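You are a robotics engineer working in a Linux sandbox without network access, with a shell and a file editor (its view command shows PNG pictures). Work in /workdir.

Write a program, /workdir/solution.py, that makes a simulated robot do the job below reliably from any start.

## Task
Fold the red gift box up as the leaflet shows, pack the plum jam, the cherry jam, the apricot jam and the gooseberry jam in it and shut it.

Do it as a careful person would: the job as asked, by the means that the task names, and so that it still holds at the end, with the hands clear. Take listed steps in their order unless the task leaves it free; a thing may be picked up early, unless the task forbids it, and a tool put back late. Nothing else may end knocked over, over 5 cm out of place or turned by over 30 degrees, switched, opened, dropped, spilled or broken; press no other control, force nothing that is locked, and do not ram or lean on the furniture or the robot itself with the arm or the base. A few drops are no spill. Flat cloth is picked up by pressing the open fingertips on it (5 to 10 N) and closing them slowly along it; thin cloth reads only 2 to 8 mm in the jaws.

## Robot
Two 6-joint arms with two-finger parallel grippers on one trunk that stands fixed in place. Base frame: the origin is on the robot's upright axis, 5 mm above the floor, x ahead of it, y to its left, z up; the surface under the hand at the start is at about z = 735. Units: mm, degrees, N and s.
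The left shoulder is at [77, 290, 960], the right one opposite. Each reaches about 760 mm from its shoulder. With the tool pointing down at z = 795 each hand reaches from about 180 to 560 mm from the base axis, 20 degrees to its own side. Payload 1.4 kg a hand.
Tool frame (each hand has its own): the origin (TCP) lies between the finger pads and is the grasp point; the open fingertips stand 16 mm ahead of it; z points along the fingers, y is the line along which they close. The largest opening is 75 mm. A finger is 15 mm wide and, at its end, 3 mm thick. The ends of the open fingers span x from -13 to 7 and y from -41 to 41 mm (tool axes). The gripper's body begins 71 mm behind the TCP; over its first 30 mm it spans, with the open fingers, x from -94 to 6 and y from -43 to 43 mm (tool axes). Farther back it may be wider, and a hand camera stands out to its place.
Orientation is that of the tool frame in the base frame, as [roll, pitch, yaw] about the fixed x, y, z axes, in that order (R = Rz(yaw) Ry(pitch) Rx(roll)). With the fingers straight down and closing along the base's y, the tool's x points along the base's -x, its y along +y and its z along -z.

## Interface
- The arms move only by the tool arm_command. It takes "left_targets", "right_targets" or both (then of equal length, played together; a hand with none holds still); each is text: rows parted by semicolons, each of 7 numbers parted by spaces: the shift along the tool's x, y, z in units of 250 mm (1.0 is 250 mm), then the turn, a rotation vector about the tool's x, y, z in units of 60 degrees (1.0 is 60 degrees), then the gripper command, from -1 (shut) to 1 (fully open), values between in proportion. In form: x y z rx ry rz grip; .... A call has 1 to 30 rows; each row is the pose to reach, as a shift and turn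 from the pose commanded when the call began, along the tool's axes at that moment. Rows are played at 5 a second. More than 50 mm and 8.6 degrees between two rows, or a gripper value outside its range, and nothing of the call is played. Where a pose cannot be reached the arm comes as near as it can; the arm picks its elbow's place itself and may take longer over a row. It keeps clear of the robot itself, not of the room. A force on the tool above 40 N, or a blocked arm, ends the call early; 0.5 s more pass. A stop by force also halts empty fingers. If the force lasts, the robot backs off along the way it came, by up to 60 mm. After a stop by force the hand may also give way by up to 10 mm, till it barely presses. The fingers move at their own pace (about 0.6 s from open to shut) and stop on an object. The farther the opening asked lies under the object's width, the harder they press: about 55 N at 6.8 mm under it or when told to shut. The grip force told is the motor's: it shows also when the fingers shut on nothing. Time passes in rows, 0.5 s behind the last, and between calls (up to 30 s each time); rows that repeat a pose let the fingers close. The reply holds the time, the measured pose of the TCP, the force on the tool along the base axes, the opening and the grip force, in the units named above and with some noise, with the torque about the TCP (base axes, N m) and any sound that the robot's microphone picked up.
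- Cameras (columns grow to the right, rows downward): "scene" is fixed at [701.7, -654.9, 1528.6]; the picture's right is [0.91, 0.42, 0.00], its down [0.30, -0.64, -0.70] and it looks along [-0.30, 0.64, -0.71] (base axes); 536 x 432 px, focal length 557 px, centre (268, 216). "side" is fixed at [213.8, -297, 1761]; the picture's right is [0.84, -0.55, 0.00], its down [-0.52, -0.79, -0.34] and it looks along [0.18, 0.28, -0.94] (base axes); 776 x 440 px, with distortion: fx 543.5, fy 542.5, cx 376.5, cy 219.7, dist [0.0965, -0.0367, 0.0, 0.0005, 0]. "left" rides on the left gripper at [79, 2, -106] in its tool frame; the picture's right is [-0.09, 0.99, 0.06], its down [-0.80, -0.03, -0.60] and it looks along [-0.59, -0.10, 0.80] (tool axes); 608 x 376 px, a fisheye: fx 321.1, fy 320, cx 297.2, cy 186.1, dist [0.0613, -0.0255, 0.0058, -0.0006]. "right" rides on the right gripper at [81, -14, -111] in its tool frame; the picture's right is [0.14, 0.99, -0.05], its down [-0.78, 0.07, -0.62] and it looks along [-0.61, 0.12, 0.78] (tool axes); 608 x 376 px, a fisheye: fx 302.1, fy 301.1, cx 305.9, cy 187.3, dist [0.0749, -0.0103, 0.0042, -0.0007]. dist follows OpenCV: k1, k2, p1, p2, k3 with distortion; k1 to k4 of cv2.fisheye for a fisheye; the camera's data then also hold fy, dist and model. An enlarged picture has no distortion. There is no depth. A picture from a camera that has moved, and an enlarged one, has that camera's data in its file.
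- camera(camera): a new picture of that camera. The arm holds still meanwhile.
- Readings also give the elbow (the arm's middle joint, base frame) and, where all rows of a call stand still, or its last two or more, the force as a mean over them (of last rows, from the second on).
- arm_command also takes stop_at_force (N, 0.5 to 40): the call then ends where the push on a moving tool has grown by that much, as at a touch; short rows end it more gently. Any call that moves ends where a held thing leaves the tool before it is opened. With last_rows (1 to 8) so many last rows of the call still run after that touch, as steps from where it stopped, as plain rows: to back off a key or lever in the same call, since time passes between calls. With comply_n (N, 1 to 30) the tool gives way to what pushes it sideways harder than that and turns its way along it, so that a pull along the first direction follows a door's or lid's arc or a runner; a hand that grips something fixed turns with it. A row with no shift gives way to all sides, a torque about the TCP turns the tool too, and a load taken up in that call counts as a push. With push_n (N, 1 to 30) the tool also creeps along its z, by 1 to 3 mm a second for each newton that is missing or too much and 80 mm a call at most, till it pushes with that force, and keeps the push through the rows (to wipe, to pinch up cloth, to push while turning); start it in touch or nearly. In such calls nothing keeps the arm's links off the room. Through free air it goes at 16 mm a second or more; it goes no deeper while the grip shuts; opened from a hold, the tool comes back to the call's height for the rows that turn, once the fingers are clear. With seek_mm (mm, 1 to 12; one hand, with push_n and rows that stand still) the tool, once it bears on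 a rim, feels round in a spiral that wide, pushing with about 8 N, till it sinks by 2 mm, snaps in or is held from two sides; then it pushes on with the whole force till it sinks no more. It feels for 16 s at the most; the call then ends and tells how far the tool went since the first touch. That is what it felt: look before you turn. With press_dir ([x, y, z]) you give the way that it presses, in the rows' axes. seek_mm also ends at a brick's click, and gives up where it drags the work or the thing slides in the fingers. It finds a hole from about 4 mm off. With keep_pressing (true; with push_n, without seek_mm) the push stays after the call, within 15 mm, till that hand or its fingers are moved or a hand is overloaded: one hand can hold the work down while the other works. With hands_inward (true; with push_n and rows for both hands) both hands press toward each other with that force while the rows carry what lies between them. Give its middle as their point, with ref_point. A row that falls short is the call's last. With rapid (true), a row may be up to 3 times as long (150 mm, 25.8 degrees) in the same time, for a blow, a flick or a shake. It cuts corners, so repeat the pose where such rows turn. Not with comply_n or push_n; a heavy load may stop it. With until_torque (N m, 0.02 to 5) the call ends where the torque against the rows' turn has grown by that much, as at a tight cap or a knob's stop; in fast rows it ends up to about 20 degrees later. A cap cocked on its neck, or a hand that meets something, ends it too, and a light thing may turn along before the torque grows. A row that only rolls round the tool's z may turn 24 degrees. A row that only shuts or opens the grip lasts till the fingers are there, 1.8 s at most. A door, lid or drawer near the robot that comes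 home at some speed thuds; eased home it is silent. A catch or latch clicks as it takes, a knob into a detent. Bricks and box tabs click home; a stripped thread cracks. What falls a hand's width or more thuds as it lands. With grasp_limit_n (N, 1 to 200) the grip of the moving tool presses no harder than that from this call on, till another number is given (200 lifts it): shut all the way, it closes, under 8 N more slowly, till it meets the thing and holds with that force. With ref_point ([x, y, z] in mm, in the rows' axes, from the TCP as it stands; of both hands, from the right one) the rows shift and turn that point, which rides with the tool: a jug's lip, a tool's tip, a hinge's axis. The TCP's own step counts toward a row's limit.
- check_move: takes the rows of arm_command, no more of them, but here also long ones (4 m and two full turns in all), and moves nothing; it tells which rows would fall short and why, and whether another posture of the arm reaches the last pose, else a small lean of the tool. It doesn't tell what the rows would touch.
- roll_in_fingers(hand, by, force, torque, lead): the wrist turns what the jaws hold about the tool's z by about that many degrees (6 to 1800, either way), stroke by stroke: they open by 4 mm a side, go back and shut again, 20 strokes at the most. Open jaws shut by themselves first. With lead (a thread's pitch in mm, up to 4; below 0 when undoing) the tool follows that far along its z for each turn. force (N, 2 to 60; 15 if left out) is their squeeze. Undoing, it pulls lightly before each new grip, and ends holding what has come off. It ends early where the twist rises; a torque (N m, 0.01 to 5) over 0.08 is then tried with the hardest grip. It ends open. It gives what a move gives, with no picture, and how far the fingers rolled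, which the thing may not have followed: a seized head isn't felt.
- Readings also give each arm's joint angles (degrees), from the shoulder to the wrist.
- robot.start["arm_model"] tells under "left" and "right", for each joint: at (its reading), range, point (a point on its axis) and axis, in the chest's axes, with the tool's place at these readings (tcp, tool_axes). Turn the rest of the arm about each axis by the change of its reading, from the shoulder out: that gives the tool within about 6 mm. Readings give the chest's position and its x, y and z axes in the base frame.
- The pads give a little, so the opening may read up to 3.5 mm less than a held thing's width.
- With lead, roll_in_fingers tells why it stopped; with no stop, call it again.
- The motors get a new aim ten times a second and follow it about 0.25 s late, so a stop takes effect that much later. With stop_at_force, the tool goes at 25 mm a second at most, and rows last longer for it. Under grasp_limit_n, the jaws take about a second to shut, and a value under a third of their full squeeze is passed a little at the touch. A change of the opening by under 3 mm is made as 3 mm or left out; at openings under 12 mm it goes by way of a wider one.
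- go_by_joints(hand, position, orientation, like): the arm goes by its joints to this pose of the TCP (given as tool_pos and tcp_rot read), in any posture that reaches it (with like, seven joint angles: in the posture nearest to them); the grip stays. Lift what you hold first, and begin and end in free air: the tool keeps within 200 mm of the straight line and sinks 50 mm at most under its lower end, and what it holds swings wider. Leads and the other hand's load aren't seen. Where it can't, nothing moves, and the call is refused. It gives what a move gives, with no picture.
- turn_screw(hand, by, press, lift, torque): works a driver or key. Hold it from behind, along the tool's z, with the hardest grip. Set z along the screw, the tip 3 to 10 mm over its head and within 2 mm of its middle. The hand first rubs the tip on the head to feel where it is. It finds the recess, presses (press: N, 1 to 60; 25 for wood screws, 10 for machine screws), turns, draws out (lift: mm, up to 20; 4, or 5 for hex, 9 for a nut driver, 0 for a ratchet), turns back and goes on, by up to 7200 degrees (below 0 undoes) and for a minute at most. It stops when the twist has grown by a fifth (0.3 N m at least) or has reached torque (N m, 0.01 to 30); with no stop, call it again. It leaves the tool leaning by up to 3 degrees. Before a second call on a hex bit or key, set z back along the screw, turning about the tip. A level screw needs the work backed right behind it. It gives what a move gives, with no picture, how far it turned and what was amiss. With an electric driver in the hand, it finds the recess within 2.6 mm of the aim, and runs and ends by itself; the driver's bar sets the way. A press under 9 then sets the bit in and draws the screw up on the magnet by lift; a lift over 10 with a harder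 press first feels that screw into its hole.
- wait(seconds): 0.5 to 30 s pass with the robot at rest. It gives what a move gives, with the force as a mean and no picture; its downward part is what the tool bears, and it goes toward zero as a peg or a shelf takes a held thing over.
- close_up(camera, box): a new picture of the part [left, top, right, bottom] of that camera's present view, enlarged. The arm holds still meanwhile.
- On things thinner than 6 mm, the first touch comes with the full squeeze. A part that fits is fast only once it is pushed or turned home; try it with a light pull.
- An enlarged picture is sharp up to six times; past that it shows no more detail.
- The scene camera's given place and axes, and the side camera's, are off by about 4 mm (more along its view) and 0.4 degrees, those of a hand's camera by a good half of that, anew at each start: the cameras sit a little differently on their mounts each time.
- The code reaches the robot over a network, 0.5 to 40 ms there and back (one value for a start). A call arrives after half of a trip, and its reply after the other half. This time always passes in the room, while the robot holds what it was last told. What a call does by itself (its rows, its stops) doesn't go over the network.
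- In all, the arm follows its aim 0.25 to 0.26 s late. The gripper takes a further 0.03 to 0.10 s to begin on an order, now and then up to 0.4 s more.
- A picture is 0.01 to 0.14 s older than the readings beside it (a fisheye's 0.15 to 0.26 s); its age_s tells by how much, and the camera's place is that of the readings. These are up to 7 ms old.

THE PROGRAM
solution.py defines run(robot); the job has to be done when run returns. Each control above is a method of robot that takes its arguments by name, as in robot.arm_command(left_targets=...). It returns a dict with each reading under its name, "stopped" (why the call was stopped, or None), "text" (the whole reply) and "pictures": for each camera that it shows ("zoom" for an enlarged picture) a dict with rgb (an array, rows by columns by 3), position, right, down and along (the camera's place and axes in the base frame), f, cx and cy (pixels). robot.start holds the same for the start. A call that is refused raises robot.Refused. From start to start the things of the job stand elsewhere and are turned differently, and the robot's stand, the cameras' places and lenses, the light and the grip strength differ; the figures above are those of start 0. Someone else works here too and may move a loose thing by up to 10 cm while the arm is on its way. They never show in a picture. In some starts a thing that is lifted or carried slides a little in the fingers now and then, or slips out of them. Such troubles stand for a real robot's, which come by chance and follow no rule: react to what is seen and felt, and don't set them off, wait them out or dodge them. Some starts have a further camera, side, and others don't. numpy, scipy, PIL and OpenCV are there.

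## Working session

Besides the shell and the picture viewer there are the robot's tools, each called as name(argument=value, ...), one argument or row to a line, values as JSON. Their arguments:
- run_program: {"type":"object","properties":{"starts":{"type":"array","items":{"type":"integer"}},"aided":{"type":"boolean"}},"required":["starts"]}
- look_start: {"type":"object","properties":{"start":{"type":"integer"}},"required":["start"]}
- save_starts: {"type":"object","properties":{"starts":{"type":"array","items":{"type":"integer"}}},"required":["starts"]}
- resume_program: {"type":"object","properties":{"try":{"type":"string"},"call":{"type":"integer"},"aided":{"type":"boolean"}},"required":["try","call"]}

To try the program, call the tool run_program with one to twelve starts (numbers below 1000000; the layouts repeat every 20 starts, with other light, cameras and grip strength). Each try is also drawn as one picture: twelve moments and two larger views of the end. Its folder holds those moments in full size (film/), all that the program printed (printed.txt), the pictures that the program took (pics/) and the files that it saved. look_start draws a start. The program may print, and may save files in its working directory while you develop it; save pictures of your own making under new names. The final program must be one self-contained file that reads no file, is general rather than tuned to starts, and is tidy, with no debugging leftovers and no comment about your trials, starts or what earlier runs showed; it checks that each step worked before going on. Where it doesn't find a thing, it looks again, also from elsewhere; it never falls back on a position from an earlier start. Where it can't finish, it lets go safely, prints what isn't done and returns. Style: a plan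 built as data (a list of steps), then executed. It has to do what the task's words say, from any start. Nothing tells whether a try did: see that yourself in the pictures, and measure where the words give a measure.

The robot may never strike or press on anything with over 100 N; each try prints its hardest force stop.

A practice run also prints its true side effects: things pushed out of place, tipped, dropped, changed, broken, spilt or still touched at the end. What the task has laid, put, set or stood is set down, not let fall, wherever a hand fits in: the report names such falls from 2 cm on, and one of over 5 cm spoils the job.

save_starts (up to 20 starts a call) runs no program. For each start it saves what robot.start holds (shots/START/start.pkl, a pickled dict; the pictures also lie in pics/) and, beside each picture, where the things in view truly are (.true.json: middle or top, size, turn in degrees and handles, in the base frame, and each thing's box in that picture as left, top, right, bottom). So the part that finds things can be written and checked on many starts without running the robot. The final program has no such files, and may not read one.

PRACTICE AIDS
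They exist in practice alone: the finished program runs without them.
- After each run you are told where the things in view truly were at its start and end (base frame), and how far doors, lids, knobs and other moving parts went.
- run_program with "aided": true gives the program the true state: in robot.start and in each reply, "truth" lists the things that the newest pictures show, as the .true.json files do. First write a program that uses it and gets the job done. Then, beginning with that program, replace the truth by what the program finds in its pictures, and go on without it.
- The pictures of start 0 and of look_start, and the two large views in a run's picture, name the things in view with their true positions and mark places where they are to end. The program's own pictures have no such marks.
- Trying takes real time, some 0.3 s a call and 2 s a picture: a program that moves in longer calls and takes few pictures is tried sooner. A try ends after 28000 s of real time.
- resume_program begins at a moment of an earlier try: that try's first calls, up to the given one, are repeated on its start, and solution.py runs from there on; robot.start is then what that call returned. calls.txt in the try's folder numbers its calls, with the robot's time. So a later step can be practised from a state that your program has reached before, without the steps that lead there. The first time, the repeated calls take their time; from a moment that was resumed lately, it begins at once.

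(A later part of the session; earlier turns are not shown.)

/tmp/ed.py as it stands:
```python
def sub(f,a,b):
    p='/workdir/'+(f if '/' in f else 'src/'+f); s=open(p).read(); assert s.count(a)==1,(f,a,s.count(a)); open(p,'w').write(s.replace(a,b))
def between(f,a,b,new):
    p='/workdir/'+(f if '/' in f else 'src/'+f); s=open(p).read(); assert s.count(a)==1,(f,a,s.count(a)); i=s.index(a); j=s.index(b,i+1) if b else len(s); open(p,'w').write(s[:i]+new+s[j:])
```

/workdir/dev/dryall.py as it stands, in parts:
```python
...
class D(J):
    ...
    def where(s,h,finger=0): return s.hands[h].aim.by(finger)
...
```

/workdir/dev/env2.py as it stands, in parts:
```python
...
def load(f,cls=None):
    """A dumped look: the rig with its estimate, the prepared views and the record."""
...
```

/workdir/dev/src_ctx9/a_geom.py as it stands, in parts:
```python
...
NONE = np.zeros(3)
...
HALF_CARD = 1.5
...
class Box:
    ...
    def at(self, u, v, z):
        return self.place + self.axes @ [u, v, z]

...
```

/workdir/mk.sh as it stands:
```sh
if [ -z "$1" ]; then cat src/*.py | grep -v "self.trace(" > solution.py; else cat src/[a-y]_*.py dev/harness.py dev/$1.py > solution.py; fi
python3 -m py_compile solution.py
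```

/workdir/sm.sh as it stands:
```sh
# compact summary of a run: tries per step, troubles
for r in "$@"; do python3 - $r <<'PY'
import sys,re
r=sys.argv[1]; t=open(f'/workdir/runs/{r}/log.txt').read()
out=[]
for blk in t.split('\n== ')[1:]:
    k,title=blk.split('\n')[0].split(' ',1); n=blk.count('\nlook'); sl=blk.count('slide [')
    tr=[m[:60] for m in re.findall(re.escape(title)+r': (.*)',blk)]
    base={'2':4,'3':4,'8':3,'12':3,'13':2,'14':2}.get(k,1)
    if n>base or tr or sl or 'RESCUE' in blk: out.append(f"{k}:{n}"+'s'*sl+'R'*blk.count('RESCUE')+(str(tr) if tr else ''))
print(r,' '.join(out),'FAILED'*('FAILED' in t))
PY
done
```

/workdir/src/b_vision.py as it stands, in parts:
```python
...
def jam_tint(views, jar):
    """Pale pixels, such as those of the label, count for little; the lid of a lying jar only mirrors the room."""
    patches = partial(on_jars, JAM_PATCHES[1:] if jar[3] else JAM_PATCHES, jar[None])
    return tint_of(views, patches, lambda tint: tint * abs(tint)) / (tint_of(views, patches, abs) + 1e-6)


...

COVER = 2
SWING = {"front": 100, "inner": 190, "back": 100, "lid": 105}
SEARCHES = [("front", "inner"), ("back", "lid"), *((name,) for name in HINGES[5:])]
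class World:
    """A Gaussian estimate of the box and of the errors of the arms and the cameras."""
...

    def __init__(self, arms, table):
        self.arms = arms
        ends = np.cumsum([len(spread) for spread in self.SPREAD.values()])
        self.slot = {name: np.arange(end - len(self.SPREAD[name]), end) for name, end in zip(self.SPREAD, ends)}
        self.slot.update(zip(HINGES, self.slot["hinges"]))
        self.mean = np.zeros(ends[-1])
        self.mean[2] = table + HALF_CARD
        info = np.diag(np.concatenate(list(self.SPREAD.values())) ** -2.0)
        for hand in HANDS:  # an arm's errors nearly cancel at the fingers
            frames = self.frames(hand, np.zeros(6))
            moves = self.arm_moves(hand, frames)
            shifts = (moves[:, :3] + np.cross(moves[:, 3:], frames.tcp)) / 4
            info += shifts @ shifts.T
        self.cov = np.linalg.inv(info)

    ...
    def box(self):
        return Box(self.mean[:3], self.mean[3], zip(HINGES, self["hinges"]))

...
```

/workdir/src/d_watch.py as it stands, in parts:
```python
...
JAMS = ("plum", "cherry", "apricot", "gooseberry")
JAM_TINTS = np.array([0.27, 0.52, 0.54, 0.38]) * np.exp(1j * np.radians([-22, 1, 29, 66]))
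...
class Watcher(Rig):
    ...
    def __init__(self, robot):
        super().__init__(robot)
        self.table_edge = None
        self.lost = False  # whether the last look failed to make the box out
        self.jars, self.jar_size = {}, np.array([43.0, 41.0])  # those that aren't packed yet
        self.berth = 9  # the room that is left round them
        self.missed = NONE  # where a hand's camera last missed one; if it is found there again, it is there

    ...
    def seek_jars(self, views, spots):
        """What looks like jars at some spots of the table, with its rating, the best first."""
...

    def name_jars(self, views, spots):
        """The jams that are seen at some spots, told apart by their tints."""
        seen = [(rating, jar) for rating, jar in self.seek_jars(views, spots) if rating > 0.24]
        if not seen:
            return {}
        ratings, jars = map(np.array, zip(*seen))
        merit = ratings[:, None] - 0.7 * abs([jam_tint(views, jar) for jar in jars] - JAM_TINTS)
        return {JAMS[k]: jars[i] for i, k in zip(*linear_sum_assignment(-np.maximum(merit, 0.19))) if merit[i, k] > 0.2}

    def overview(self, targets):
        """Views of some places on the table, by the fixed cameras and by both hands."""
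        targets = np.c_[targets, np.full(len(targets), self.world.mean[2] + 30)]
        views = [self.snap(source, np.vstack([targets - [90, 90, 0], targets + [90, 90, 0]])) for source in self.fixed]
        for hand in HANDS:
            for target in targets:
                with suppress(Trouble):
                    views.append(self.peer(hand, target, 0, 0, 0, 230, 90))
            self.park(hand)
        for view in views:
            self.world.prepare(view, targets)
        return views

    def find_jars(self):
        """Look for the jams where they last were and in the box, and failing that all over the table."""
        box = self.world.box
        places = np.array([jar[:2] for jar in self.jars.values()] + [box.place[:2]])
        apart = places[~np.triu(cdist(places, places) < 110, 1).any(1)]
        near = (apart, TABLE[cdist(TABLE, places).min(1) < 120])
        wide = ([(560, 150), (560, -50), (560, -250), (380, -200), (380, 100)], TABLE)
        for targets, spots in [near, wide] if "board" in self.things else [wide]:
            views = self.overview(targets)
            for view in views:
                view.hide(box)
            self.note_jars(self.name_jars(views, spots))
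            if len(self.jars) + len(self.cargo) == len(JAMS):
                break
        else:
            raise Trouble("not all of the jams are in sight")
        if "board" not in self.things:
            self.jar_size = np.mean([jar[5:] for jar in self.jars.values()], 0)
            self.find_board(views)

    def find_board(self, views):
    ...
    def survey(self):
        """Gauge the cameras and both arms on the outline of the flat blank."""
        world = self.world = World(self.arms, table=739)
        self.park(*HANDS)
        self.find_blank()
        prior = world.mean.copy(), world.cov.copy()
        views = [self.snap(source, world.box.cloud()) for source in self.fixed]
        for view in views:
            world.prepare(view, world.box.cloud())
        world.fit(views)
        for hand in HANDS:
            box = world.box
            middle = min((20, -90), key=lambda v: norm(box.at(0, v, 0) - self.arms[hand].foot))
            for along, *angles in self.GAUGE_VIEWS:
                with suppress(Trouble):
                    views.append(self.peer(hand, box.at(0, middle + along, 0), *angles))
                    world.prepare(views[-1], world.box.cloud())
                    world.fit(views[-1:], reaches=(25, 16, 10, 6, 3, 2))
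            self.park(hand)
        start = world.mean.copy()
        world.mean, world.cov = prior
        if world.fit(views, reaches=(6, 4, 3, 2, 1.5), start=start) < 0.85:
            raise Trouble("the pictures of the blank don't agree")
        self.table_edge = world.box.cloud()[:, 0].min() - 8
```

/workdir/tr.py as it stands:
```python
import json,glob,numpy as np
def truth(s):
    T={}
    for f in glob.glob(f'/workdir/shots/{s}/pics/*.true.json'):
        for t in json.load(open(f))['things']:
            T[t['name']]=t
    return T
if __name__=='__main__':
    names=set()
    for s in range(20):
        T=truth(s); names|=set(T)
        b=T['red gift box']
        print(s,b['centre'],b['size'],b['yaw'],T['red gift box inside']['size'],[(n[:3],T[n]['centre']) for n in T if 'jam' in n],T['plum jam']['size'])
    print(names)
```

```bash
cd /workdir && sleep 100; ls runs/*/cand.pk | wc -l; cat > dev/an75.py <<'EOF'
exec(open('/workdir/dev/env2.py').read())
for W,B in ((.5,.06),(.5,0)):
  tm,fm=[],[]
  for f in sorted(glob.glob('/workdir/runs/*/cand.pk')):
    ref=JAM_TINTS.copy(); first_=True
    for k,T,bel,C in pickle.load(open(f,'rb')):
        R=np.array([c[0] for c in C]); Jr=np.array([c[1] for c in C]); t=np.array([c[2] for c in C])
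        near=cdist(Jr[:,:3],[bel.get(n,NONE) for n in JAMS])<20
        M=R[:,None]-W*abs(t[:,None]-ref)+B*near
        ok=cdist(Jr[:,:3],[T[n] for n in JAMS])<9
        for j,n in enumerate(JAMS): tm.append((round(float(M[ok[:,j],j].max()),3) if ok[:,j].any() else 0,f[14:25],k,n[0],'in'*any(c[3] for c,o in zip(C,ok[:,j]) if o)))
        for i in np.where(~ok.any(1))[0]: fm.append((round(float(M[i].max()),3),f[14:25],k,'in'*C[i][3],int(Jr[i,3])))
        A={j:i for i,j in zip(*linear_sum_assignment(-np.maximum(M,.19))) if M[i,j]>.2}
        if any(not ok[i,j] for j,i in A.items()): print('WRONG',f[14:25],k)
        if first_ and len(A)==4: first_=False; ref=np.array([t[A[j]] for j in range(4)])
  print(W,B,len(tm),sorted(tm)[:9],'\n  ',sorted(fm)[-6:])
EOF
python3 dev/an75.py
```

```text
16
0.5 0.06 404 [(0.214, '080_start30', '1038', 'c', 'in'), (0.23, '080_start34', '0074', 'a', ''), (0.256, '080_start30', '1016', 'c', 'in'), (0.256, '080_start30', '1063', 'c', 'in'), (0.257, '080_start30', '1107', 'p', 'in'), (0.261, '080_start34', '1045', 'g', ''), (0.268, '080_start30', '1038', 'p', 'in'), (0.271, '075_start17', '0074', 'g', ''), (0.273, '077_start31', '0074', 'c', '')] 
   [(0.191, '077_start31', '1481', 'in', 90), (0.193, '077_start31', '1409', 'in', 90), (0.194, '077_start31', '1157', 'in', 90), (0.194, '077_start31', '1301', 'in', 90), (0.2, '075_start29', '1142', '', 90), (0.208, '077_start31', '1301', 'in', 90)]
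0.5 0 404 [(0.197, '080_start30', '1107', 'p', 'in'), (0.208, '080_start30', '1038', 'p', 'in'), (0.214, '080_start30', '1038', 'c', 'in'), (0.22, '080_start30', '0991', 'c', 'in'), (0.222, '080_start30', '0991', 'p', 'in'), (0.226, '080_start30', '1145', 'p', 'in'), (0.23, '080_start34', '0074', 'a', ''), (0.232, '080_start30', '1145', 'c', 'in'), (0.235, '080_start30', '1107', 'c', 'in')] 
   [(0.191, '077_start31', '1481', 'in', 90), (0.193, '077_start31', '1409', 'in', 90), (0.194, '077_start31', '1157', 'in', 90), (0.194, '077_start31', '1301', 'in', 90), (0.2, '075_start29', '1142', '', 90), (0.208, '077_start31', '1301', 'in', 90)]
```

```bash
cd /workdir && python3 - <<'EOF'
exec(open('/workdir/ed.py').read())
between('d_watch.py','    def name_jars(','    def overview(','''    def name_jars(self, views, spots):
        """The jams that are seen at some spots, told apart by their tints and by where they ought to be."""
        seen = self.seek_jars(views, spots)
        if not seen:
            return {}
        ratings, jars = map(np.array, zip(*seen))
        places = [self.world.box.at(*self.cargo[name].mean(0)) if name in self.cargo else self.jars.get(name, NONE)[:3]
                  for name in JAMS]
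        merit = (ratings[:, None] - abs([jam_tint(views, jar) for jar in jars] - self.tints) / 2
                 + 0.06 * (cdist(jars[:, :3], places) < 20))
        pairs = zip(*linear_sum_assignment(-np.maximum(merit, 0.2)))
        return {JAMS[k]: jars[i] for i, k in pairs if merit[i, k] > 0.21}

''')
sub('d_watch.py','''        self.berth = 9''','''        self.tints = JAM_TINTS
        self.berth = 9''')
sub('d_watch.py','''            self.find_board(views)
''','''            self.tints = np.hstack([jam_tint(views, self.jars[name]) for name in JAMS])
            self.find_board(views)
''')
sub('b_vision.py','def __init__(self, arms, table):','def __init__(self, arms):')
sub('b_vision.py','self.mean[2] = table + HALF_CARD','self.mean[2] = ROUGH_TABLE_HEIGHT')
sub('b_vision.py','COVER = 2\n','ROUGH_TABLE_HEIGHT = 740.0  # where the search for the table top begins\nCOVER = 2  # the weight of a square centimetre of card against a point on an edge\n')
sub('c_motion.py','World(self.arms, table=739)','World(self.arms)')
sub('d_watch.py','World(self.arms, table=739)','World(self.arms)')
EOF
sh dev/da.sh
```

```text
0 40s |2 (353,25,-6) |3 l4 |20
1 56s |2 (309,-135,-6) (345,65,-6) |3 (361,-15,-12) |4 l4 |14 (361,-15,-6) |18 r5 |20
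2 29s |2 (361,-15,-6) |3 r5 |13 r2 |20
3 45s |2 l3 |3 (361,-55,-6) |4 l3 |13 r3 |14 (361,-15,-6) |16 r4 |20
4 31s |2 (304,98,0) (353,-15,0) |3 (353,-15,-6) (369,-15,-6) |6 r4 |13 r4 |20
5 23s |2 (335,-51,-6) |3 (369,-15,-6) |4 l2 |13 r1 |16 r3 |20
6 20s |2 (361,-15,-6) |3 r5 |17 r5 |20
7 22s |2 (341,108,-6) (361,-15,-6) |3 r5 |13 (361,-15,-12) |14 r5 |20
8 21s |2 (361,-15,-6) |3 r5 |13 r4 |16 r2 |19 r3 |20
9 22s |2 (355,-14,-6) |3 r1 r4 |13 r4 |20
10 28s |2 (361,-15,-12) |14 r3 |20
11 96s |2 (284,-33,-6) (361,-95,-6) |4 (353,-55,0) |13 r2 (361,-15,-6) |16 l3 |20
12 39s |2 (361,-55,-6) r4 r4 |4 l0 |13 (353,-15,-6) |20
13 24s |2 (361,-15,-6) |3 r5 |13 r1 |20
14 20s |2 (361,-15,-6) |3 r5 |4 l3 |18 l2 |20
15 22s |2 (361,-15,-6) |3 r5 |20
16 19s |13 (361,-15,-6) |20
17 63s |2 (361,-15,-6) |3 r5 |6 r2 |10 r1 |13 r1 |16 r5 |17 (353,-95,-18) (361,-15,-6) |20
18 19s |2 (361,-15,-6) |3 r5 |20
19 22s |2 (361,-15,-6) |3 r5 |13 r2 |20
```

```bash
cd /workdir && sh mk.sh x7 && rm -rf dev/src_ctx10 && cp -r src dev/src_ctx10 && df -h /workdir | tail -1 && du -sh runs && free -g | head -2
```

```text
/dev/vda        252G   13G   69G  16% /
11G	runs
               total        used        free      shared  buff/cache   available
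Mem:               3           0           3           0           0           3
```

run_program(
  starts=[502,506,516,518,511,501,517,504],
  aided=true,
)

```text
start 502: the program ran to its end; ended at 2431 s after 1331 calls; force stops 0; side effects: none; picture: runs/081_start502/film.png
truly, at the start (base frame, mm): red gift box middle [430.0, -27.0, 746.0], turned 171.0 degrees; plum jam middle [665.0, 123.0, 774.0], turned -128.0 degrees; red gift box inside top [430.0, -28.0, 748.0], turned 171.0 degrees; cherry jam middle [643.0, 38.0, 774.0], turned 130.0 degrees; apricot jam middle [658.0, -33.0, 774.0], turned -27.0 degrees; gooseberry jam middle [662.0, -141.0, 774.0], turned 88.0 degrees; red gift box right back ear middle [299.0, -109.0, 746.0], turned to 0.0 degrees (shut 90.0, open 0.0); red gift box right lid wing middle [293.0, -210.0, 746.0], turned to 0.0 degrees (shut 90.0, open 0.0); red gift box right front ear middle [331.0, 93.0, 746.0], turned to -0.0 degrees (shut 90.0, open 0.0); red gift box inner wall middle [455.0, 131.0, 746.0], turned to -0.0 degrees (shut 90.0, open 0.0); red gift box back wall middle [414.0, -128.0, 746.0], turned to -0.0 degrees (shut 90.0, open 0.0); red gift box wall top middle [451.0, 103.0, 746.0], turned to -0.0 degrees (shut 90.0, open 0.0); red gift box lid middle [399.0, -224.0, 746.0], turned to 0.0 degrees (shut 90.0, open 0.0); red gift box right side middle [314.0, -9.0, 746.0], turned to 0.0 degrees (shut 90.0, open 0.0); red gift box front wall middle [446.0, 74.0, 746.0], turned to -0.0 degrees (shut 90.0, open 0.0); red gift box lid flap middle [385.0, -315.0, 746.0], turned to 0.0 degrees (shut 90.0, open 0.0)
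truly, at the end (base frame, mm): red gift box middle [371.0, 12.0, 746.0], turned -179.0 degrees; plum jam middle [339.0, -15.0, 769.0], turned 113.0 degrees; red gift box inside top [372.0, 11.0, 748.0], turned -179.0 degrees; cherry jam middle [398.0, -11.0, 769.0], turned 37.0 degrees; apricot jam middle [330.0, 34.0, 769.0], turned 152.0 degrees; gooseberry jam middle [400.0, 39.0, 769.0], turned 179.0 degrees; red gift box wall top middle [370.0, 86.0, 797.0], turned to 88.0 degrees (shut 90.0, open 0.0); red gift box right front ear middle [308.0, 85.0, 772.0], turned to 89.6 degrees (shut 90.0, open 0.0); red gift box front wall middle [370.0, 89.0, 772.0], turned to 89.4 degrees (shut 90.0, open 0.0); red gift box inner wall middle [370.0, 82.0, 772.0], turned to 91.2 degrees (shut 90.0, open 0.0); red gift box lid flap middle [370.0, 77.0, 775.0], turned to 86.8 degrees (shut 90.0, open 0.0); red gift box left front ear middle [432.0, 87.0, 772.0], turned to 89.6 degrees (shut 90.0, open 0.0); red gift box right back ear middle [309.0, -62.0, 772.0], turned to 89.5 degrees (shut 90.0, open 0.0); red gift box back wall middle [373.0, -65.0, 772.0], turned to 87.6 degrees (shut 90.0, open 0.0); red gift box left back ear middle [435.0, -60.0, 772.0], turned to 89.5 degrees (shut 90.0, open 0.0)
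truly, parts that move: red gift box right back ear turns from 90 (shut) to 0 (open) degrees: 0 at the start, -20.5 to 172 on the way, 89.5 at the end; red gift box right lid wing turns from 90 (shut) to 0 (open) degrees: 0 at the start, 0 to 172 on the way, 98.8 at the end; red gift box right front ear turns from 90 (shut) to 0 (open) degrees: -0 at the start, -20.5 to 135.8 on the way, 89.6 at the end; red gift box inner wall turns from 90 (shut) to 0 (open) degrees: -0 at the start, -0 to 122.7 on the way, 91.2 at the end; red gift box back wall turns from 90 (shut) to 0 (open) degrees: -0 at the start, -1.8 to 90.8 on the way, 87.6 at the end; red gift box wall top turns from 90 (shut) to 0 (open) degrees: -0 at the start, -0.3 to 89.9 on the way, 88 at the end; red gift box lid turns from 90 (shut) to 0 (open) degrees: 0 at the start, -0.1 to 92.9 on the way, 92.9 at the end; red gift box right side turns from 90 (shut) to 0 (open) degrees: 0 at the start, 0 to 143.5 on the way, 89.3 at the end
True 00:09:57 2068s []

start 506: the program ran to its end; ended at 2268 s after 1243 calls; force stops 0; side effects: none; picture: runs/081_start506/film.png
truly, at the start (base frame, mm): red gift box middle [398.0, -44.0, 736.0], turned -175.0 degrees; plum jam middle [649.0, -51.0, 763.0], turned 121.0 degrees; red gift box inside top [398.0, -46.0, 737.0], turned -175.0 degrees; cherry jam middle [618.0, -156.0, 763.0], turned 19.0 degrees; apricot jam middle [601.0, -302.0, 763.0], turned 127.0 degrees; gooseberry jam middle [616.0, -222.0, 763.0], turned 8.0 degrees; red gift box right front ear middle [272.0, 48.0, 736.0], turned to -0.0 degrees (shut 90.0, open 0.0); red gift box right lid wing middle [309.0, -255.0, 736.0], turned to 0.0 degrees (shut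 90.0, open 0.0); red gift box right back ear middle [290.0, -155.0, 736.0], turned to 0.0 degrees (shut 90.0, open 0.0); red gift box right side middle [281.0, -54.0, 736.0], turned to 0.0 degrees (shut 90.0, open 0.0); red gift box lid middle [415.0, -242.0, 736.0], turned to 0.0 degrees (shut 90.0, open 0.0); red gift box front wall middle [389.0, 58.0, 736.0], turned to -0.0 degrees (shut 90.0, open 0.0); red gift box wall top middle [386.0, 87.0, 736.0], turned to -0.0 degrees (shut 90.0, open 0.0); red gift box back wall middle [406.0, -146.0, 736.0], turned to -0.0 degrees (shut 90.0, open 0.0); red gift box inner wall middle [384.0, 115.0, 736.0], turned to -0.0 degrees (shut 90.0, open 0.0); red gift box lid flap middle [422.0, -335.0, 736.0], turned to 0.0 degrees (shut 90.0, open 0.0)
truly, at the end (base frame, mm): red gift box middle [377.0, 14.0, 736.0], turned 175.0 degrees; plum jam middle [339.0, -19.0, 758.0], turned 178.0 degrees; red gift box inside top [377.0, 13.0, 737.0], turned 175.0 degrees; cherry jam middle [406.0, -25.0, 758.0], turned 100.0 degrees; apricot jam middle [339.0, 34.0, 758.0], turned -140.0 degrees; gooseberry jam middle [407.0, 28.0, 758.0], turned 74.0 degrees; red gift box right front ear middle [321.0, 93.0, 762.0], turned to 89.6 degrees (shut 90.0, open 0.0); red gift box wall top middle [383.0, 88.0, 787.0], turned to 87.3 degrees (shut 90.0, open 0.0); red gift box front wall middle [384.0, 91.0, 762.0], turned to 89.4 degrees (shut 90.0, open 0.0); red gift box inner wall middle [383.0, 84.0, 762.0], turned to 91.9 degrees (shut 90.0, open 0.0); red gift box lid flap middle [383.0, 79.0, 762.0], turned to 85.8 degrees (shut 90.0, open 0.0); red gift box back wall middle [370.0, -63.0, 762.0], turned to 87.7 degrees (shut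 90.0, open 0.0); red gift box left front ear middle [445.0, 82.0, 761.0], turned to 89.6 degrees (shut 90.0, open 0.0); red gift box right back ear middle [307.0, -53.0, 762.0], turned to 90.1 degrees (shut 90.0, open 0.0)
truly, parts that move: red gift box right front ear turns from 90 (shut) to 0 (open) degrees: -0 at the start, -13.4 to 136.4 on the way, 89.6 at the end; red gift box right lid wing turns from 90 (shut) to 0 (open) degrees: 0 at the start, 0 to 166.4 on the way, 95.6 at the end; red gift box right back ear turns from 90 (shut) to 0 (open) degrees: 0 at the start, -13.4 to 172 on the way, 90.1 at the end; red gift box right side turns from 90 (shut) to 0 (open) degrees: 0 at the start, 0 to 141 on the way, 89.9 at the end; red gift box lid turns from 90 (shut) to 0 (open) degrees: 0 at the start, -0.1 to 93.9 on the way, 93.9 at the end; red gift box front wall turns from 90 (shut) to 0 (open) degrees: -0 at the start, -2 to 92.6 on the way, 89.4 at the end; red gift box wall top turns from 90 (shut) to 0 (open) degrees: -0 at the start, -0.2 to 90.9 on the way, 87.3 at the end; red gift box back wall turns from 90 (shut) to 0 (open) degrees: -0 at the start, -1.9 to 90.8 on the way, 87.7 at the end
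True 00:07:28 1953s []

start 516: the program ran to its end; ended at 2250 s after 1222 calls; force stops 1, the hardest at 60 N; side effects: none; picture: runs/081_start516/film.png
truly, at the start (base frame, mm): red gift box middle [386.0, -31.0, 736.0], turned 179.0 degrees; plum jam middle [597.0, -182.0, 763.0], turned 37.0 degrees; red gift box inside top [386.0, -33.0, 738.0], turned 179.0 degrees; cherry jam middle [645.0, -9.0, 763.0], turned -122.0 degrees; apricot jam middle [617.0, -100.0, 763.0], turned 0.0 degrees; gooseberry jam middle [566.0, -290.0, 763.0], turned -155.0 degrees; red gift box lid middle [381.0, -230.0, 736.0], turned to 0.0 degrees (shut 90.0, open 0.0); red gift box right lid wing middle [275.0, -231.0, 736.0], turned to 0.0 degrees (shut 90.0, open 0.0); red gift box lid flap middle [379.0, -323.0, 736.0], turned to 0.0 degrees (shut 90.0, open 0.0); red gift box back wall middle [384.0, -133.0, 736.0], turned to -0.0 degrees (shut 90.0, open 0.0); red gift box left lid wing middle [488.0, -236.0, 736.0], turned to 0.0 degrees (shut 90.0, open 0.0); red gift box right back ear middle [267.0, -130.0, 736.0], turned to 0.0 degrees (shut 90.0, open 0.0); red gift box left back ear middle [501.0, -136.0, 736.0], turned to 0.0 degrees (shut 90.0, open 0.0); red gift box right side middle [269.0, -28.0, 736.0], turned to 0.0 degrees (shut 90.0, open 0.0); red gift box left side middle [504.0, -34.0, 736.0], turned to 0.0 degrees (shut 90.0, open 0.0); jam board middle [613.0, -151.0, 739.0], turned -106.0 degrees
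truly, at the end (base frame, mm): red gift box middle [366.0, 13.0, 736.0], turned 175.0 degrees; plum jam middle [325.0, -20.0, 759.0], turned 61.0 degrees; red gift box inside top [366.0, 12.0, 738.0], turned 175.0 degrees; cherry jam middle [393.0, -22.0, 759.0], turned 44.0 degrees; apricot jam middle [329.0, 35.0, 759.0], turned 103.0 degrees; gooseberry jam middle [396.0, 31.0, 759.0], turned -66.0 degrees; red gift box wall top middle [372.0, 87.0, 788.0], turned to 87.0 degrees (shut 90.0, open 0.0); red gift box right front ear middle [310.0, 92.0, 762.0], turned to 89.6 degrees (shut 90.0, open 0.0); red gift box front wall middle [372.0, 90.0, 762.0], turned to 89.4 degrees (shut 90.0, open 0.0); red gift box inner wall middle [372.0, 83.0, 763.0], turned to 92.2 degrees (shut 90.0, open 0.0); red gift box lid flap middle [371.0, 78.0, 764.0], turned to 86.5 degrees (shut 90.0, open 0.0); red gift box left front ear middle [434.0, 82.0, 762.0], turned to 89.6 degrees (shut 90.0, open 0.0); red gift box back wall middle [360.0, -64.0, 762.0], turned to 87.7 degrees (shut 90.0, open 0.0); red gift box right back ear middle [297.0, -55.0, 762.0], turned to 89.8 degrees (shut 90.0, open 0.0); red gift box left back ear middle [423.0, -65.0, 762.0], turned to 90.0 degrees (shut 90.0, open 0.0)
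truly, parts that move: red gift box lid turns from 90 (shut) to 0 (open) degrees: 0 at the start, -0.2 to 93.3 on the way, 93.3 at the end; red gift box right lid wing turns from 90 (shut) to 0 (open) degrees: 0 at the start, 0 to 172 on the way, 99.3 at the end; red gift box lid flap turns from 90 (shut) to 0 (open) degrees: 0 at the start, 0 to 113.9 on the way, 86.5 at the end; red gift box back wall turns from 90 (shut) to 0 (open) degrees: -0 at the start, -2.6 to 90.8 on the way, 87.7 at the end; red gift box left lid wing turns from 90 (shut) to 0 (open) degrees: 0 at the start, 0 to 172 on the way, 99 at the end; red gift box right back ear turns from 90 (shut) to 0 (open) degrees: 0 at the start, -10.4 to 172 on the way, 89.8 at the end; red gift box left back ear turns from 90 (shut) to 0 (open) degrees: 0 at the start, -8 to 172 on the way, 90 at the end; red gift box right side turns from 90 (shut) to 0 (open) degrees: 0 at the start, 0 to 139.6 on the way, 89.7 at the end
True 00:08:21 2007s []

start 518: the program ran to its end; ended at 2127 s after 1171 calls; force stops 0; side effects: none; picture: runs/081_start518/film.png
truly, at the start (base frame, mm): red gift box middle [394.0, 39.0, 735.0], turned 173.0 degrees; plum jam middle [569.0, -99.0, 762.0], turned 50.0 degrees; red gift box inside top [393.0, 37.0, 737.0], turned 173.0 degrees; cherry jam middle [554.0, -194.0, 762.0], turned 14.0 degrees; apricot jam middle [562.0, -36.0, 762.0], turned 120.0 degrees; gooseberry jam middle [588.0, 46.0, 762.0], turned 38.0 degrees; red gift box lid middle [370.0, -159.0, 735.0], turned to 0.0 degrees (shut 90.0, open 0.0); red gift box front wall middle [406.0, 141.0, 735.0], turned to -0.0 degrees (shut 90.0, open 0.0); red gift box wall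 top middle [409.0, 169.0, 735.0], turned to -0.0 degrees (shut 90.0, open 0.0); red gift box inner wall middle [412.0, 197.0, 735.0], turned to -0.0 degrees (shut 90.0, open 0.0); red gift box right front ear middle [289.0, 155.0, 735.0], turned to -0.0 degrees (shut 90.0, open 0.0); red gift box back wall middle [382.0, -63.0, 735.0], turned to -0.0 degrees (shut 90.0, open 0.0); red gift box lid flap middle [359.0, -251.0, 735.0], turned to 0.0 degrees (shut 90.0, open 0.0); red gift box right lid wing middle [264.0, -150.0, 735.0], turned to 0.0 degrees (shut 90.0, open 0.0); red gift box left lid wing middle [475.0, -175.0, 735.0], turned to 0.0 degrees (shut 90.0, open 0.0); red gift box right side middle [277.0, 53.0, 735.0], turned to 0.0 degrees (shut 90.0, open 0.0)
truly, at the end (base frame, mm): red gift box middle [365.0, -19.0, 735.0], turned 174.0 degrees; plum jam middle [320.0, -54.0, 757.0], turned 41.0 degrees; red gift box inside top [365.0, -20.0, 737.0], turned 174.0 degrees; cherry jam middle [393.0, -54.0, 757.0], turned 112.0 degrees; apricot jam middle [325.0, -3.0, 757.0], turned -160.0 degrees; gooseberry jam middle [394.0, 9.0, 757.0], turned 9.0 degrees; red gift box back wall middle [358.0, -96.0, 761.0], turned to 87.6 degrees (shut 90.0, open 0.0); red gift box right back ear middle [295.0, -85.0, 761.0], turned to 89.4 degrees (shut 90.0, open 0.0); red gift box left back ear middle [421.0, -98.0, 761.0], turned to 89.5 degrees (shut 90.0, open 0.0); red gift box right front ear middle [311.0, 61.0, 761.0], turned to 89.6 degrees (shut 90.0, open 0.0); red gift box wall top middle [373.0, 54.0, 786.0], turned to 90.2 degrees (shut 90.0, open 0.0); red gift box front wall middle [373.0, 58.0, 761.0], turned to 89.4 degrees (shut 90.0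, open 0.0); red gift box inner wall middle [372.0, 51.0, 761.0], turned to 89.0 degrees (shut 90.0, open 0.0); red gift box lid flap middle [372.0, 46.0, 765.0], turned to 87.2 degrees (shut 90.0, open 0.0)
truly, parts that move: red gift box lid turns from 90 (shut) to 0 (open) degrees: 0 at the start, -1.5 to 92.5 on the way, 92.5 at the end; red gift box front wall turns from 90 (shut) to 0 (open) degrees: -0 at the start, -1.3 to 91.1 on the way, 89.4 at the end; red gift box wall top turns from 90 (shut) to 0 (open) degrees: -0 at the start, -0.2 to 91.8 on the way, 90.2 at the end; red gift box inner wall turns from 90 (shut) to 0 (open) degrees: -0 at the start, -0 to 114.8 on the way, 89 at the end; red gift box right front ear turns from 90 (shut) to 0 (open) degrees: -0 at the start, -18.1 to 140.9 on the way, 89.6 at the end; red gift box back wall turns from 90 (shut) to 0 (open) degrees: -0 at the start, -0.1 to 90.8 on the way, 87.6 at the end; red gift box lid flap turns from 90 (shut) to 0 (open) degrees: 0 at the start, -7.2 to 117.4 on the way, 87.2 at the end; red gift box right lid wing turns from 90 (shut) to 0 (open) degrees: 0 at the start, 0 to 172 on the way, 99.1 at the end
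True 00:06:57 1885s []

start 511: the program ran to its end; ended at 2343 s after 1294 calls; force stops 0; side effects: none; picture: runs/081_start511/film.png
truly, at the start (base frame, mm): red gift box middle [284.0, -33.0, 735.0], turned -166.0 degrees; plum jam middle [500.0, -18.0, 762.0], turned 23.0 degrees; red gift box inside top [284.0, -34.0, 736.0], turned -166.0 degrees; cherry jam middle [505.0, -108.0, 762.0], turned -53.0 degrees; apricot jam middle [508.0, 47.0, 762.0], turned 50.0 degrees; gooseberry jam middle [491.0, 129.0, 762.0], turned -149.0 degrees; red gift box lid middle [333.0, -226.0, 735.0], turned to 0.0 degrees (shut 90.0, open 0.0); red gift box back wall middle [309.0, -132.0, 735.0], turned to -0.0 degrees (shut 90.0, open 0.0); red gift box left front ear middle [372.0, 96.0, 735.0], turned to -0.0 degrees (shut 90.0, open 0.0); red gift box left lid wing middle [437.0, -202.0, 735.0], turned to 0.0 degrees (shut 90.0, open 0.0); red gift box left back ear middle [422.0, -102.0, 735.0], turned to 0.0 degrees (shut 90.0, open 0.0); red gift box inner wall middle [244.0, 122.0, 735.0], turned to -0.0 degrees (shut 90.0, open 0.0); red gift box lid flap middle [356.0, -315.0, 735.0], turned to 0.0 degrees (shut 90.0, open 0.0); red gift box right lid wing middle [231.0, -255.0, 735.0], turned to 0.0 degrees (shut 90.0, open 0.0); red gift box wall top middle [251.0, 94.0, 735.0], turned to -0.0 degrees (shut 90.0, open 0.0); red gift box front wall middle [259.0, 66.0, 735.0], turned to -0.0 degrees (shut 90.0, open 0.0)
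truly, at the end (base frame, mm): red gift box middle [351.0, -32.0, 735.0], turned 175.0 degrees; plum jam middle [312.0, -61.0, 757.0], turned -11.0 degrees; red gift box inside top [351.0, -33.0, 736.0], turned 175.0 degrees; cherry jam middle [373.0, -49.0, 757.0], turned -120.0 degrees; apricot jam middle [314.0, 5.0, 757.0], turned -12.0 degrees; gooseberry jam middle [389.0, 7.0, 757.0], turned -180.0 degrees; red gift box back wall middle [345.0, -109.0, 760.0], turned to 87.5 degrees (shut 90.0, open 0.0); red gift box right back ear middle [282.0, -99.0, 761.0], turned to 89.4 degrees (shut 90.0, open 0.0); red gift box left back ear middle [408.0, -110.0, 761.0], turned to 89.4 degrees (shut 90.0, open 0.0); red gift box wall top middle [358.0, 42.0, 786.0], turned to 88.2 degrees (shut 90.0, open 0.0); red gift box right front ear middle [295.0, 47.0, 761.0], turned to 89.6 degrees (shut 90.0, open 0.0); red gift box lid middle [351.0, -39.0, 786.0], turned to 91.9 degrees (shut 90.0, open 0.0); red gift box front wall middle [358.0, 45.0, 760.0], turned to 89.4 degrees (shut 90.0, open 0.0)
truly, parts that move: red gift box lid turns from 90 (shut) to 0 (open) degrees: 0 at the start, -0.2 to 91.9 on the way, 91.9 at the end; red gift box back wall turns from 90 (shut) to 0 (open) degrees: -0 at the start, -3.3 to 90.8 on the way, 87.5 at the end; red gift box left front ear turns from 90 (shut) to 0 (open) degrees: -0 at the start, -13.8 to 130.5 on the way, 89.6 at the end; red gift box left lid wing turns from 90 (shut) to 0 (open) degrees: 0 at the start, 0 to 172 on the way, 98.4 at the end; red gift box left back ear turns from 90 (shut) to 0 (open) degrees: 0 at the start, -13.8 to 172 on the way, 89.4 at the end; red gift box inner wall turns from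 90 (shut) to 0 (open) degrees: -0 at the start, -0 to 123.2 on the way, 91 at the end; red gift box lid flap turns from 90 (shut) to 0 (open) degrees: 0 at the start, -2.3 to 106.1 on the way, 87.7 at the end; red gift box right lid wing turns from 90 (shut) to 0 (open) degrees: 0 at the start, 0 to 172 on the way, 99.1 at the end
True 00:09:20 2064s []

start 501: the program ran to its end; ended at 2186 s after 1200 calls; force stops 0; side effects: none; picture: runs/081_start501/film.png
truly, at the start (base frame, mm): red gift box middle [309.0, -135.0, 738.0], turned -174.0 degrees; plum jam middle [514.0, -102.0, 764.0], turned -155.0 degrees; red gift box inside top [309.0, -137.0, 739.0], turned -174.0 degrees; cherry jam middle [527.0, -22.0, 764.0], turned 135.0 degrees; apricot jam middle [500.0, -177.0, 764.0], turned 175.0 degrees; gooseberry jam middle [527.0, 50.0, 764.0], turned -23.0 degrees; red gift box back wall middle [320.0, -237.0, 738.0], turned to -0.0 degrees (shut 90.0, open 0.0); red gift box lid middle [331.0, -333.0, 738.0], turned to 0.0 degrees (shut 90.0, open 0.0); red gift box right back ear middle [204.0, -249.0, 738.0], turned to 0.0 degrees (shut 90.0, open 0.0); red gift box right lid wing middle [226.0, -348.0, 738.0], turned to 0.0 degrees (shut 90.0, open 0.0); red gift box left back ear middle [437.0, -224.0, 738.0], turned to 0.0 degrees (shut 90.0, open 0.0); red gift box left lid wing middle [437.0, -325.0, 738.0], turned to 0.0 degrees (shut 90.0, open 0.0); red gift box right side middle [193.0, -148.0, 738.0], turned to 0.0 degrees (shut 90.0, open 0.0); red gift box lid flap middle [341.0, -425.0, 738.0], turned to 0.0 degrees (shut 90.0, open 0.0); red gift box left side middle [426.0, -123.0, 738.0], turned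 to 0.0 degrees (shut 90.0, open 0.0); red gift box front wall middle [298.0, -34.0, 738.0], turned to -0.0 degrees (shut 90.0, open 0.0)
truly, at the end (base frame, mm): red gift box middle [365.0, 13.0, 738.0], turned 174.0 degrees; plum jam middle [325.0, -20.0, 758.0], turned -178.0 degrees; red gift box inside top [365.0, 12.0, 739.0], turned 174.0 degrees; cherry jam middle [390.0, -23.0, 758.0], turned -109.0 degrees; apricot jam middle [326.0, 33.0, 758.0], turned -118.0 degrees; gooseberry jam middle [396.0, 42.0, 758.0], turned -63.0 degrees; red gift box right front ear middle [310.0, 92.0, 764.0], turned to 89.6 degrees (shut 90.0, open 0.0); red gift box wall top middle [372.0, 86.0, 789.0], turned to 89.3 degrees (shut 90.0, open 0.0); red gift box front wall middle [372.0, 90.0, 764.0], turned to 89.4 degrees (shut 90.0, open 0.0); red gift box inner wall middle [372.0, 83.0, 764.0], turned to 89.9 degrees (shut 90.0, open 0.0); red gift box lid flap middle [371.0, 78.0, 769.0], turned to 87.7 degrees (shut 90.0, open 0.0); red gift box left front ear middle [434.0, 80.0, 764.0], turned to 89.6 degrees (shut 90.0, open 0.0); red gift box back wall middle [358.0, -64.0, 764.0], turned to 87.5 degrees (shut 90.0, open 0.0); red gift box right back ear middle [295.0, -54.0, 764.0], turned to 89.5 degrees (shut 90.0, open 0.0); red gift box left back ear middle [421.0, -66.0, 764.0], turned to 89.5 degrees (shut 90.0, open 0.0)
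truly, parts that move: red gift box back wall turns from 90 (shut) to 0 (open) degrees: -0 at the start, -0.9 to 90.8 on the way, 87.5 at the end; red gift box lid turns from 90 (shut) to 0 (open) degrees: 0 at the start, -0.1 to 92 on the way, 92 at the end; red gift box right back ear turns from 90 (shut) to 0 (open) degrees: 0 at the start, -13.6 to 172 on the way, 89.5 at the end; red gift box right lid wing turns from 90 (shut) to 0 (open) degrees: 0 at the start, 0 to 172 on the way, 99.1 at the end; red gift box left back ear turns from 90 (shut) to 0 (open) degrees: 0 at the start, -13 to 172 on the way, 89.5 at the end; red gift box left lid wing turns from 90 (shut) to 0 (open) degrees: 0 at the start, 0 to 172 on the way, 98.7 at the end; red gift box right side turns from 90 (shut) to 0 (open) degrees: 0 at the start, 0 to 141.1 on the way, 89.3 at the end; red gift box lid flap turns from 90 (shut) to 0 (open) degrees: 0 at the start, 0 to 122.4 on the way, 87.7 at the end
True 00:07:26 1913s []

start 517: the program ran to its end; ended at 2274 s after 1290 calls; force stops 0; side effects: taster cherry was dropped, not set down; cherry jam was let fall 11 cm into its place; picture: runs/081_start517/film.png
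truly, at the start (base frame, mm): red gift box middle [267.0, -5.0, 747.0], turned 175.0 degrees; plum jam middle [469.0, -108.0, 775.0], turned -30.0 degrees; red gift box inside top [267.0, -7.0, 749.0], turned 175.0 degrees; cherry jam middle [484.0, -193.0, 775.0], turned 9.0 degrees; apricot jam middle [485.0, -245.0, 775.0], turned 151.0 degrees; gooseberry jam middle [509.0, -343.0, 775.0], turned -170.0 degrees; red gift box lid flap middle [243.0, -296.0, 747.0], turned to 0.0 degrees (shut 90.0, open 0.0); red gift box left lid wing middle [356.0, -216.0, 747.0], turned to 0.0 degrees (shut 90.0, open 0.0); red gift box front wall middle [275.0, 97.0, 747.0], turned to -0.0 degrees (shut 90.0, open 0.0); red gift box back wall middle [258.0, -107.0, 747.0], turned to -0.0 degrees (shut 90.0, open 0.0); red gift box right side middle [150.0, 4.0, 747.0], turned to 0.0 degrees (shut 90.0, open 0.0); red gift box left side middle [383.0, -15.0, 747.0], turned to 0.0 degrees (shut 90.0, open 0.0); red gift box lid middle [250.0, -204.0, 747.0], turned to 0.0 degrees (shut 90.0, open 0.0); red gift box wall top middle [278.0, 125.0, 747.0], turned to -0.0 degrees (shut 90.0, open 0.0); red gift box right front ear middle [159.0, 106.0, 747.0], turned to -0.0 degrees (shut 90.0, open 0.0); red gift box left front ear middle [392.0, 87.0, 747.0], turned to -0.0 degrees (shut 90.0, open 0.0)
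truly, at the end (base frame, mm): red gift box middle [359.0, 52.0, 747.0], turned 173.0 degrees; plum jam middle [314.0, 39.0, 770.0], turned -109.0 degrees; red gift box inside top [359.0, 50.0, 749.0], turned 173.0 degrees; cherry jam middle [340.0, 8.0, 769.0], turned 132.0 degrees; apricot jam middle [321.0, 82.0, 770.0], turned -129.0 degrees; gooseberry jam middle [388.0, 64.0, 770.0], turned -115.0 degrees; red gift box right front ear middle [306.0, 132.0, 773.0], turned to 89.6 degrees (shut 90.0, open 0.0); red gift box wall top middle [368.0, 124.0, 798.0], turned to 89.1 degrees (shut 90.0, open 0.0); red gift box front wall middle [368.0, 128.0, 773.0], turned to 89.4 degrees (shut 90.0, open 0.0); red gift box inner wall middle [367.0, 121.0, 773.0], turned to 90.1 degrees (shut 90.0, open 0.0); red gift box lid flap middle [367.0, 116.0, 779.0], turned to 87.9 degrees (shut 90.0, open 0.0); jam board middle [500.0, -209.0, 750.0], turned 100.0 degrees; red gift box left front ear middle [430.0, 117.0, 773.0], turned to 89.6 degrees (shut 90.0, open 0.0); red gift box right side middle [268.0, 63.0, 773.0], turned to 89.3 degrees (shut 90.0, open 0.0); red gift box right lid wing middle [275.0, 58.0, 780.0], turned to 99.0 degrees (shut 90.0, open 0.0); red gift box lid middle [358.0, 44.0, 799.0], turned to 91.6 degrees (shut 90.0, open 0.0)
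truly, parts that move: red gift box lid flap turns from 90 (shut) to 0 (open) degrees: 0 at the start, -6 to 117.8 on the way, 87.9 at the end; red gift box left lid wing turns from 90 (shut) to 0 (open) degrees: 0 at the start, 0 to 172 on the way, 98.4 at the end; red gift box front wall turns from 90 (shut) to 0 (open) degrees: -0 at the start, -1.3 to 92.2 on the way, 89.4 at the end; red gift box back wall turns from 90 (shut) to 0 (open) degrees: -0 at the start, -0.2 to 90.8 on the way, 87.5 at the end; red gift box right side turns from 90 (shut) to 0 (open) degrees: 0 at the start, 0 to 142.9 on the way, 89.3 at the end; red gift box left side turns from 90 (shut) to 0 (open) degrees: 0 at the start, 0 to 141.1 on the way, 89.3 at the end; red gift box lid turns from 90 (shut) to 0 (open) degrees: 0 at the start, -1.3 to 91.6 on the way, 91.6 at the end; red gift box wall top turns from 90 (shut) to 0 (open) degrees: -0 at the start, -0.1 to 90.9 on the way, 89.1 at the end
True 00:08:58 2005s []

start 504: the program ran to its end; ended at 2257 s after 1230 calls; force stops 0; side effects: none; picture: runs/081_start504/film.png
truly, at the start (base frame, mm): red gift box middle [304.0, 98.0, 734.0], turned 158.0 degrees; plum jam middle [554.0, -39.0, 761.0], turned 113.0 degrees; red gift box inside top [303.0, 96.0, 735.0], turned 158.0 degrees; cherry jam middle [523.0, -123.0, 761.0], turned 69.0 degrees; apricot jam middle [557.0, 64.0, 761.0], turned 156.0 degrees; gooseberry jam middle [544.0, 160.0, 761.0], turned -65.0 degrees; red gift box front wall middle [342.0, 192.0, 734.0], turned to -0.0 degrees (shut 90.0, open 0.0); red gift box wall top middle [353.0, 219.0, 734.0], turned to -0.0 degrees (shut 90.0, open 0.0); red gift box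 inner wall middle [364.0, 245.0, 734.0], turned to -0.0 degrees (shut 90.0, open 0.0); red gift box left front ear middle [451.0, 148.0, 734.0], turned to -0.0 degrees (shut 90.0, open 0.0); red gift box right front ear middle [234.0, 237.0, 734.0], turned to -0.0 degrees (shut 90.0, open 0.0); red gift box left side middle [412.0, 53.0, 734.0], turned to -0.0 degrees (shut 90.0, open 0.0); red gift box lid middle [228.0, -87.0, 734.0], turned to -0.0 degrees (shut 90.0, open 0.0); red gift box right side middle [195.0, 142.0, 734.0], turned to 0.0 degrees (shut 90.0, open 0.0); red gift box back wall middle [265.0, 3.0, 734.0], turned to -0.0 degrees (shut 90.0, open 0.0); red gift box left lid wing middle [326.0, -130.0, 734.0], turned to 0.0 degrees (shut 90.0, open 0.0)
truly, at the end (base frame, mm): red gift box middle [364.0, 15.0, 734.0], turned 176.0 degrees; plum jam middle [323.0, -19.0, 757.0], turned 148.0 degrees; red gift box inside top [364.0, 13.0, 735.0], turned 176.0 degrees; cherry jam middle [393.0, -17.0, 757.0], turned 179.0 degrees; apricot jam middle [327.0, 50.0, 757.0], turned 117.0 degrees; gooseberry jam middle [396.0, 46.0, 757.0], turned -128.0 degrees; red gift box wall top middle [369.0, 88.0, 785.0], turned to 89.5 degrees (shut 90.0, open 0.0); red gift box right front ear middle [307.0, 93.0, 760.0], turned to 89.6 degrees (shut 90.0, open 0.0); red gift box front wall middle [369.0, 92.0, 760.0], turned to 89.4 degrees (shut 90.0, open 0.0); red gift box inner wall middle [369.0, 85.0, 760.0], turned to 89.7 degrees (shut 90.0, open 0.0); red gift box lid flap middle [369.0, 80.0, 765.0], turned to 87.8 degrees (shut 90.0, open 0.0); red gift box left front ear middle [431.0, 84.0, 759.0], turned to 89.6 degrees (shut 90.0, open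 0.0); red gift box back wall middle [358.0, -62.0, 760.0], turned to 87.6 degrees (shut 90.0, open 0.0); red gift box right back ear middle [295.0, -53.0, 760.0], turned to 90.5 degrees (shut 90.0, open 0.0); red gift box left back ear middle [421.0, -62.0, 759.0], turned to 90.5 degrees (shut 90.0, open 0.0)
truly, parts that move: red gift box front wall turns from 90 (shut) to 0 (open) degrees: -0 at the start, -1.5 to 92.8 on the way, 89.4 at the end; red gift box wall top turns from 90 (shut) to 0 (open) degrees: -0 at the start, -0.2 to 92.3 on the way, 89.5 at the end; red gift box inner wall turns from 90 (shut) to 0 (open) degrees: -0 at the start, -0.2 to 122.6 on the way, 89.7 at the end; red gift box left front ear turns from 90 (shut) to 0 (open) degrees: -0 at the start, -13.5 to 131.5 on the way, 89.6 at the end; red gift box right front ear turns from 90 (shut) to 0 (open) degrees: -0 at the start, -13.9 to 138.1 on the way, 89.6 at the end; red gift box left side turns from 90 (shut) to 0 (open) degrees: -0 at the start, -0 to 141.1 on the way, 90.3 at the end; red gift box lid turns from 90 (shut) to 0 (open) degrees: -0 at the start, -0.1 to 91.8 on the way, 91.8 at the end; red gift box right side turns from 90 (shut) to 0 (open) degrees: 0 at the start, 0 to 141.3 on the way, 89.9 at the end
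True 00:08:13 1998s []
```

```bash
cd /workdir && sh sm.sh $(cd runs; ls -d 081_*); blk(){ awk "/^== $2 /,/^cpu/" runs/$1/log.txt | cut -c1-${3:-700}; }; blk 081_start517 17 400; grep -ah "the held\|left the tool" runs/07[2-9]_*/log.txt runs/08*/log.txt | grep -a pack | cut -c1-260 | sed -E 's/\(the readings.*//' | tail -12; tail -3 runs/081_start517/calls.txt | cut -c1-200
```

```text
081_start501 2:6ss['the left arm stopped: stopped in row 1 (left hand): the arm ', 'the left arm stopped: stopped in row 1 (left hand): the arm '] 3:5s 14:3s 
081_start502 2:5s 9:2['the creases are still too stiff'] 14:3s 16:2 17:2 18:2 19:2 
081_start504 2:6ss 3:5s 9:2['the creases are still too stiff'] 14:4ss 
081_start506 2:5s 3:4s 9:2['the creases are still too stiff'] 14:3s 16:2 17:2['the right arm stopped: stopped in row 6 (right hand): the he'] 
081_start511 2:8sss 3:6ss 9:2s 10:2s 
081_start516 9:2['the creases are still too stiff'] 14:3s 16:2['the right arm stopped: stopped in row 2 (right hand): the fo'] 17:2 
081_start517 0:0["the pictures of the blank don't agree"] 2:5s 3:4['the left arm stopped: stopped in row 1 (left hand): the arm ', 'the left arm stopped: stopped in row 1 (left hand): the arm '] 7:2s 9:2 10:2s 14:3s 15:2s 16:2s 17:1['the right arm stopped: stopped in row 16 (right hand): the h'] 20:2s 
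081_start518 2:5s['the right arm stopped: stopped in row 1 (right hand): the ar'] 9:2 14:3s 
== 17 pack the cherry jam
spot right [ 4.1  1.9 -1.3]   ~ heard: thud
pack the cherry jam: the right arm stopped: stopped in row 16 (right hand): the held thing left the tool; the commanded pose is now the measured one

look box=338,24,-12 RBE=94 s 0.90 p1.4/0.1 RBE+4 
jars 7 p[3, 0, 0] g[0, 0, -1] a[1, -1, 0] c[1, -3, 0]L
cpu 8 [ck 1139 17]
spot right [ 7.2  2.9 -3. ] pack the cherry jam: the right arm stopped: stopped in row 7 (right hand): the held thing left the tool; the commanded pose is now the measured one
spot right [ 4.9  4.2 -1. ] pack the plum jam: the right arm stopped: stopped in row 6 (right hand): the held thing left the tool; the commanded pose is now the measured one
spot right [ 4.5  1.4 -0.4] pack the plum jam: the right arm stopped: stopped in row 5 (right hand): the held thing left the tool; the commanded pose is now the measured one
spot right [ 6.1  2.  -2.8] pack the cherry jam: the right arm stopped: stopped in row 6 (right hand): the held thing left the tool; the commanded pose is now the measured one
pack the cherry jam: the right arm stopped: stopped in row 16 (right hand): the held thing left the tool; the commanded pose is now the measured one
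1288 2271.1 s wait
1289 2271.1 s camera
1290 2274.1 s arm_command
```

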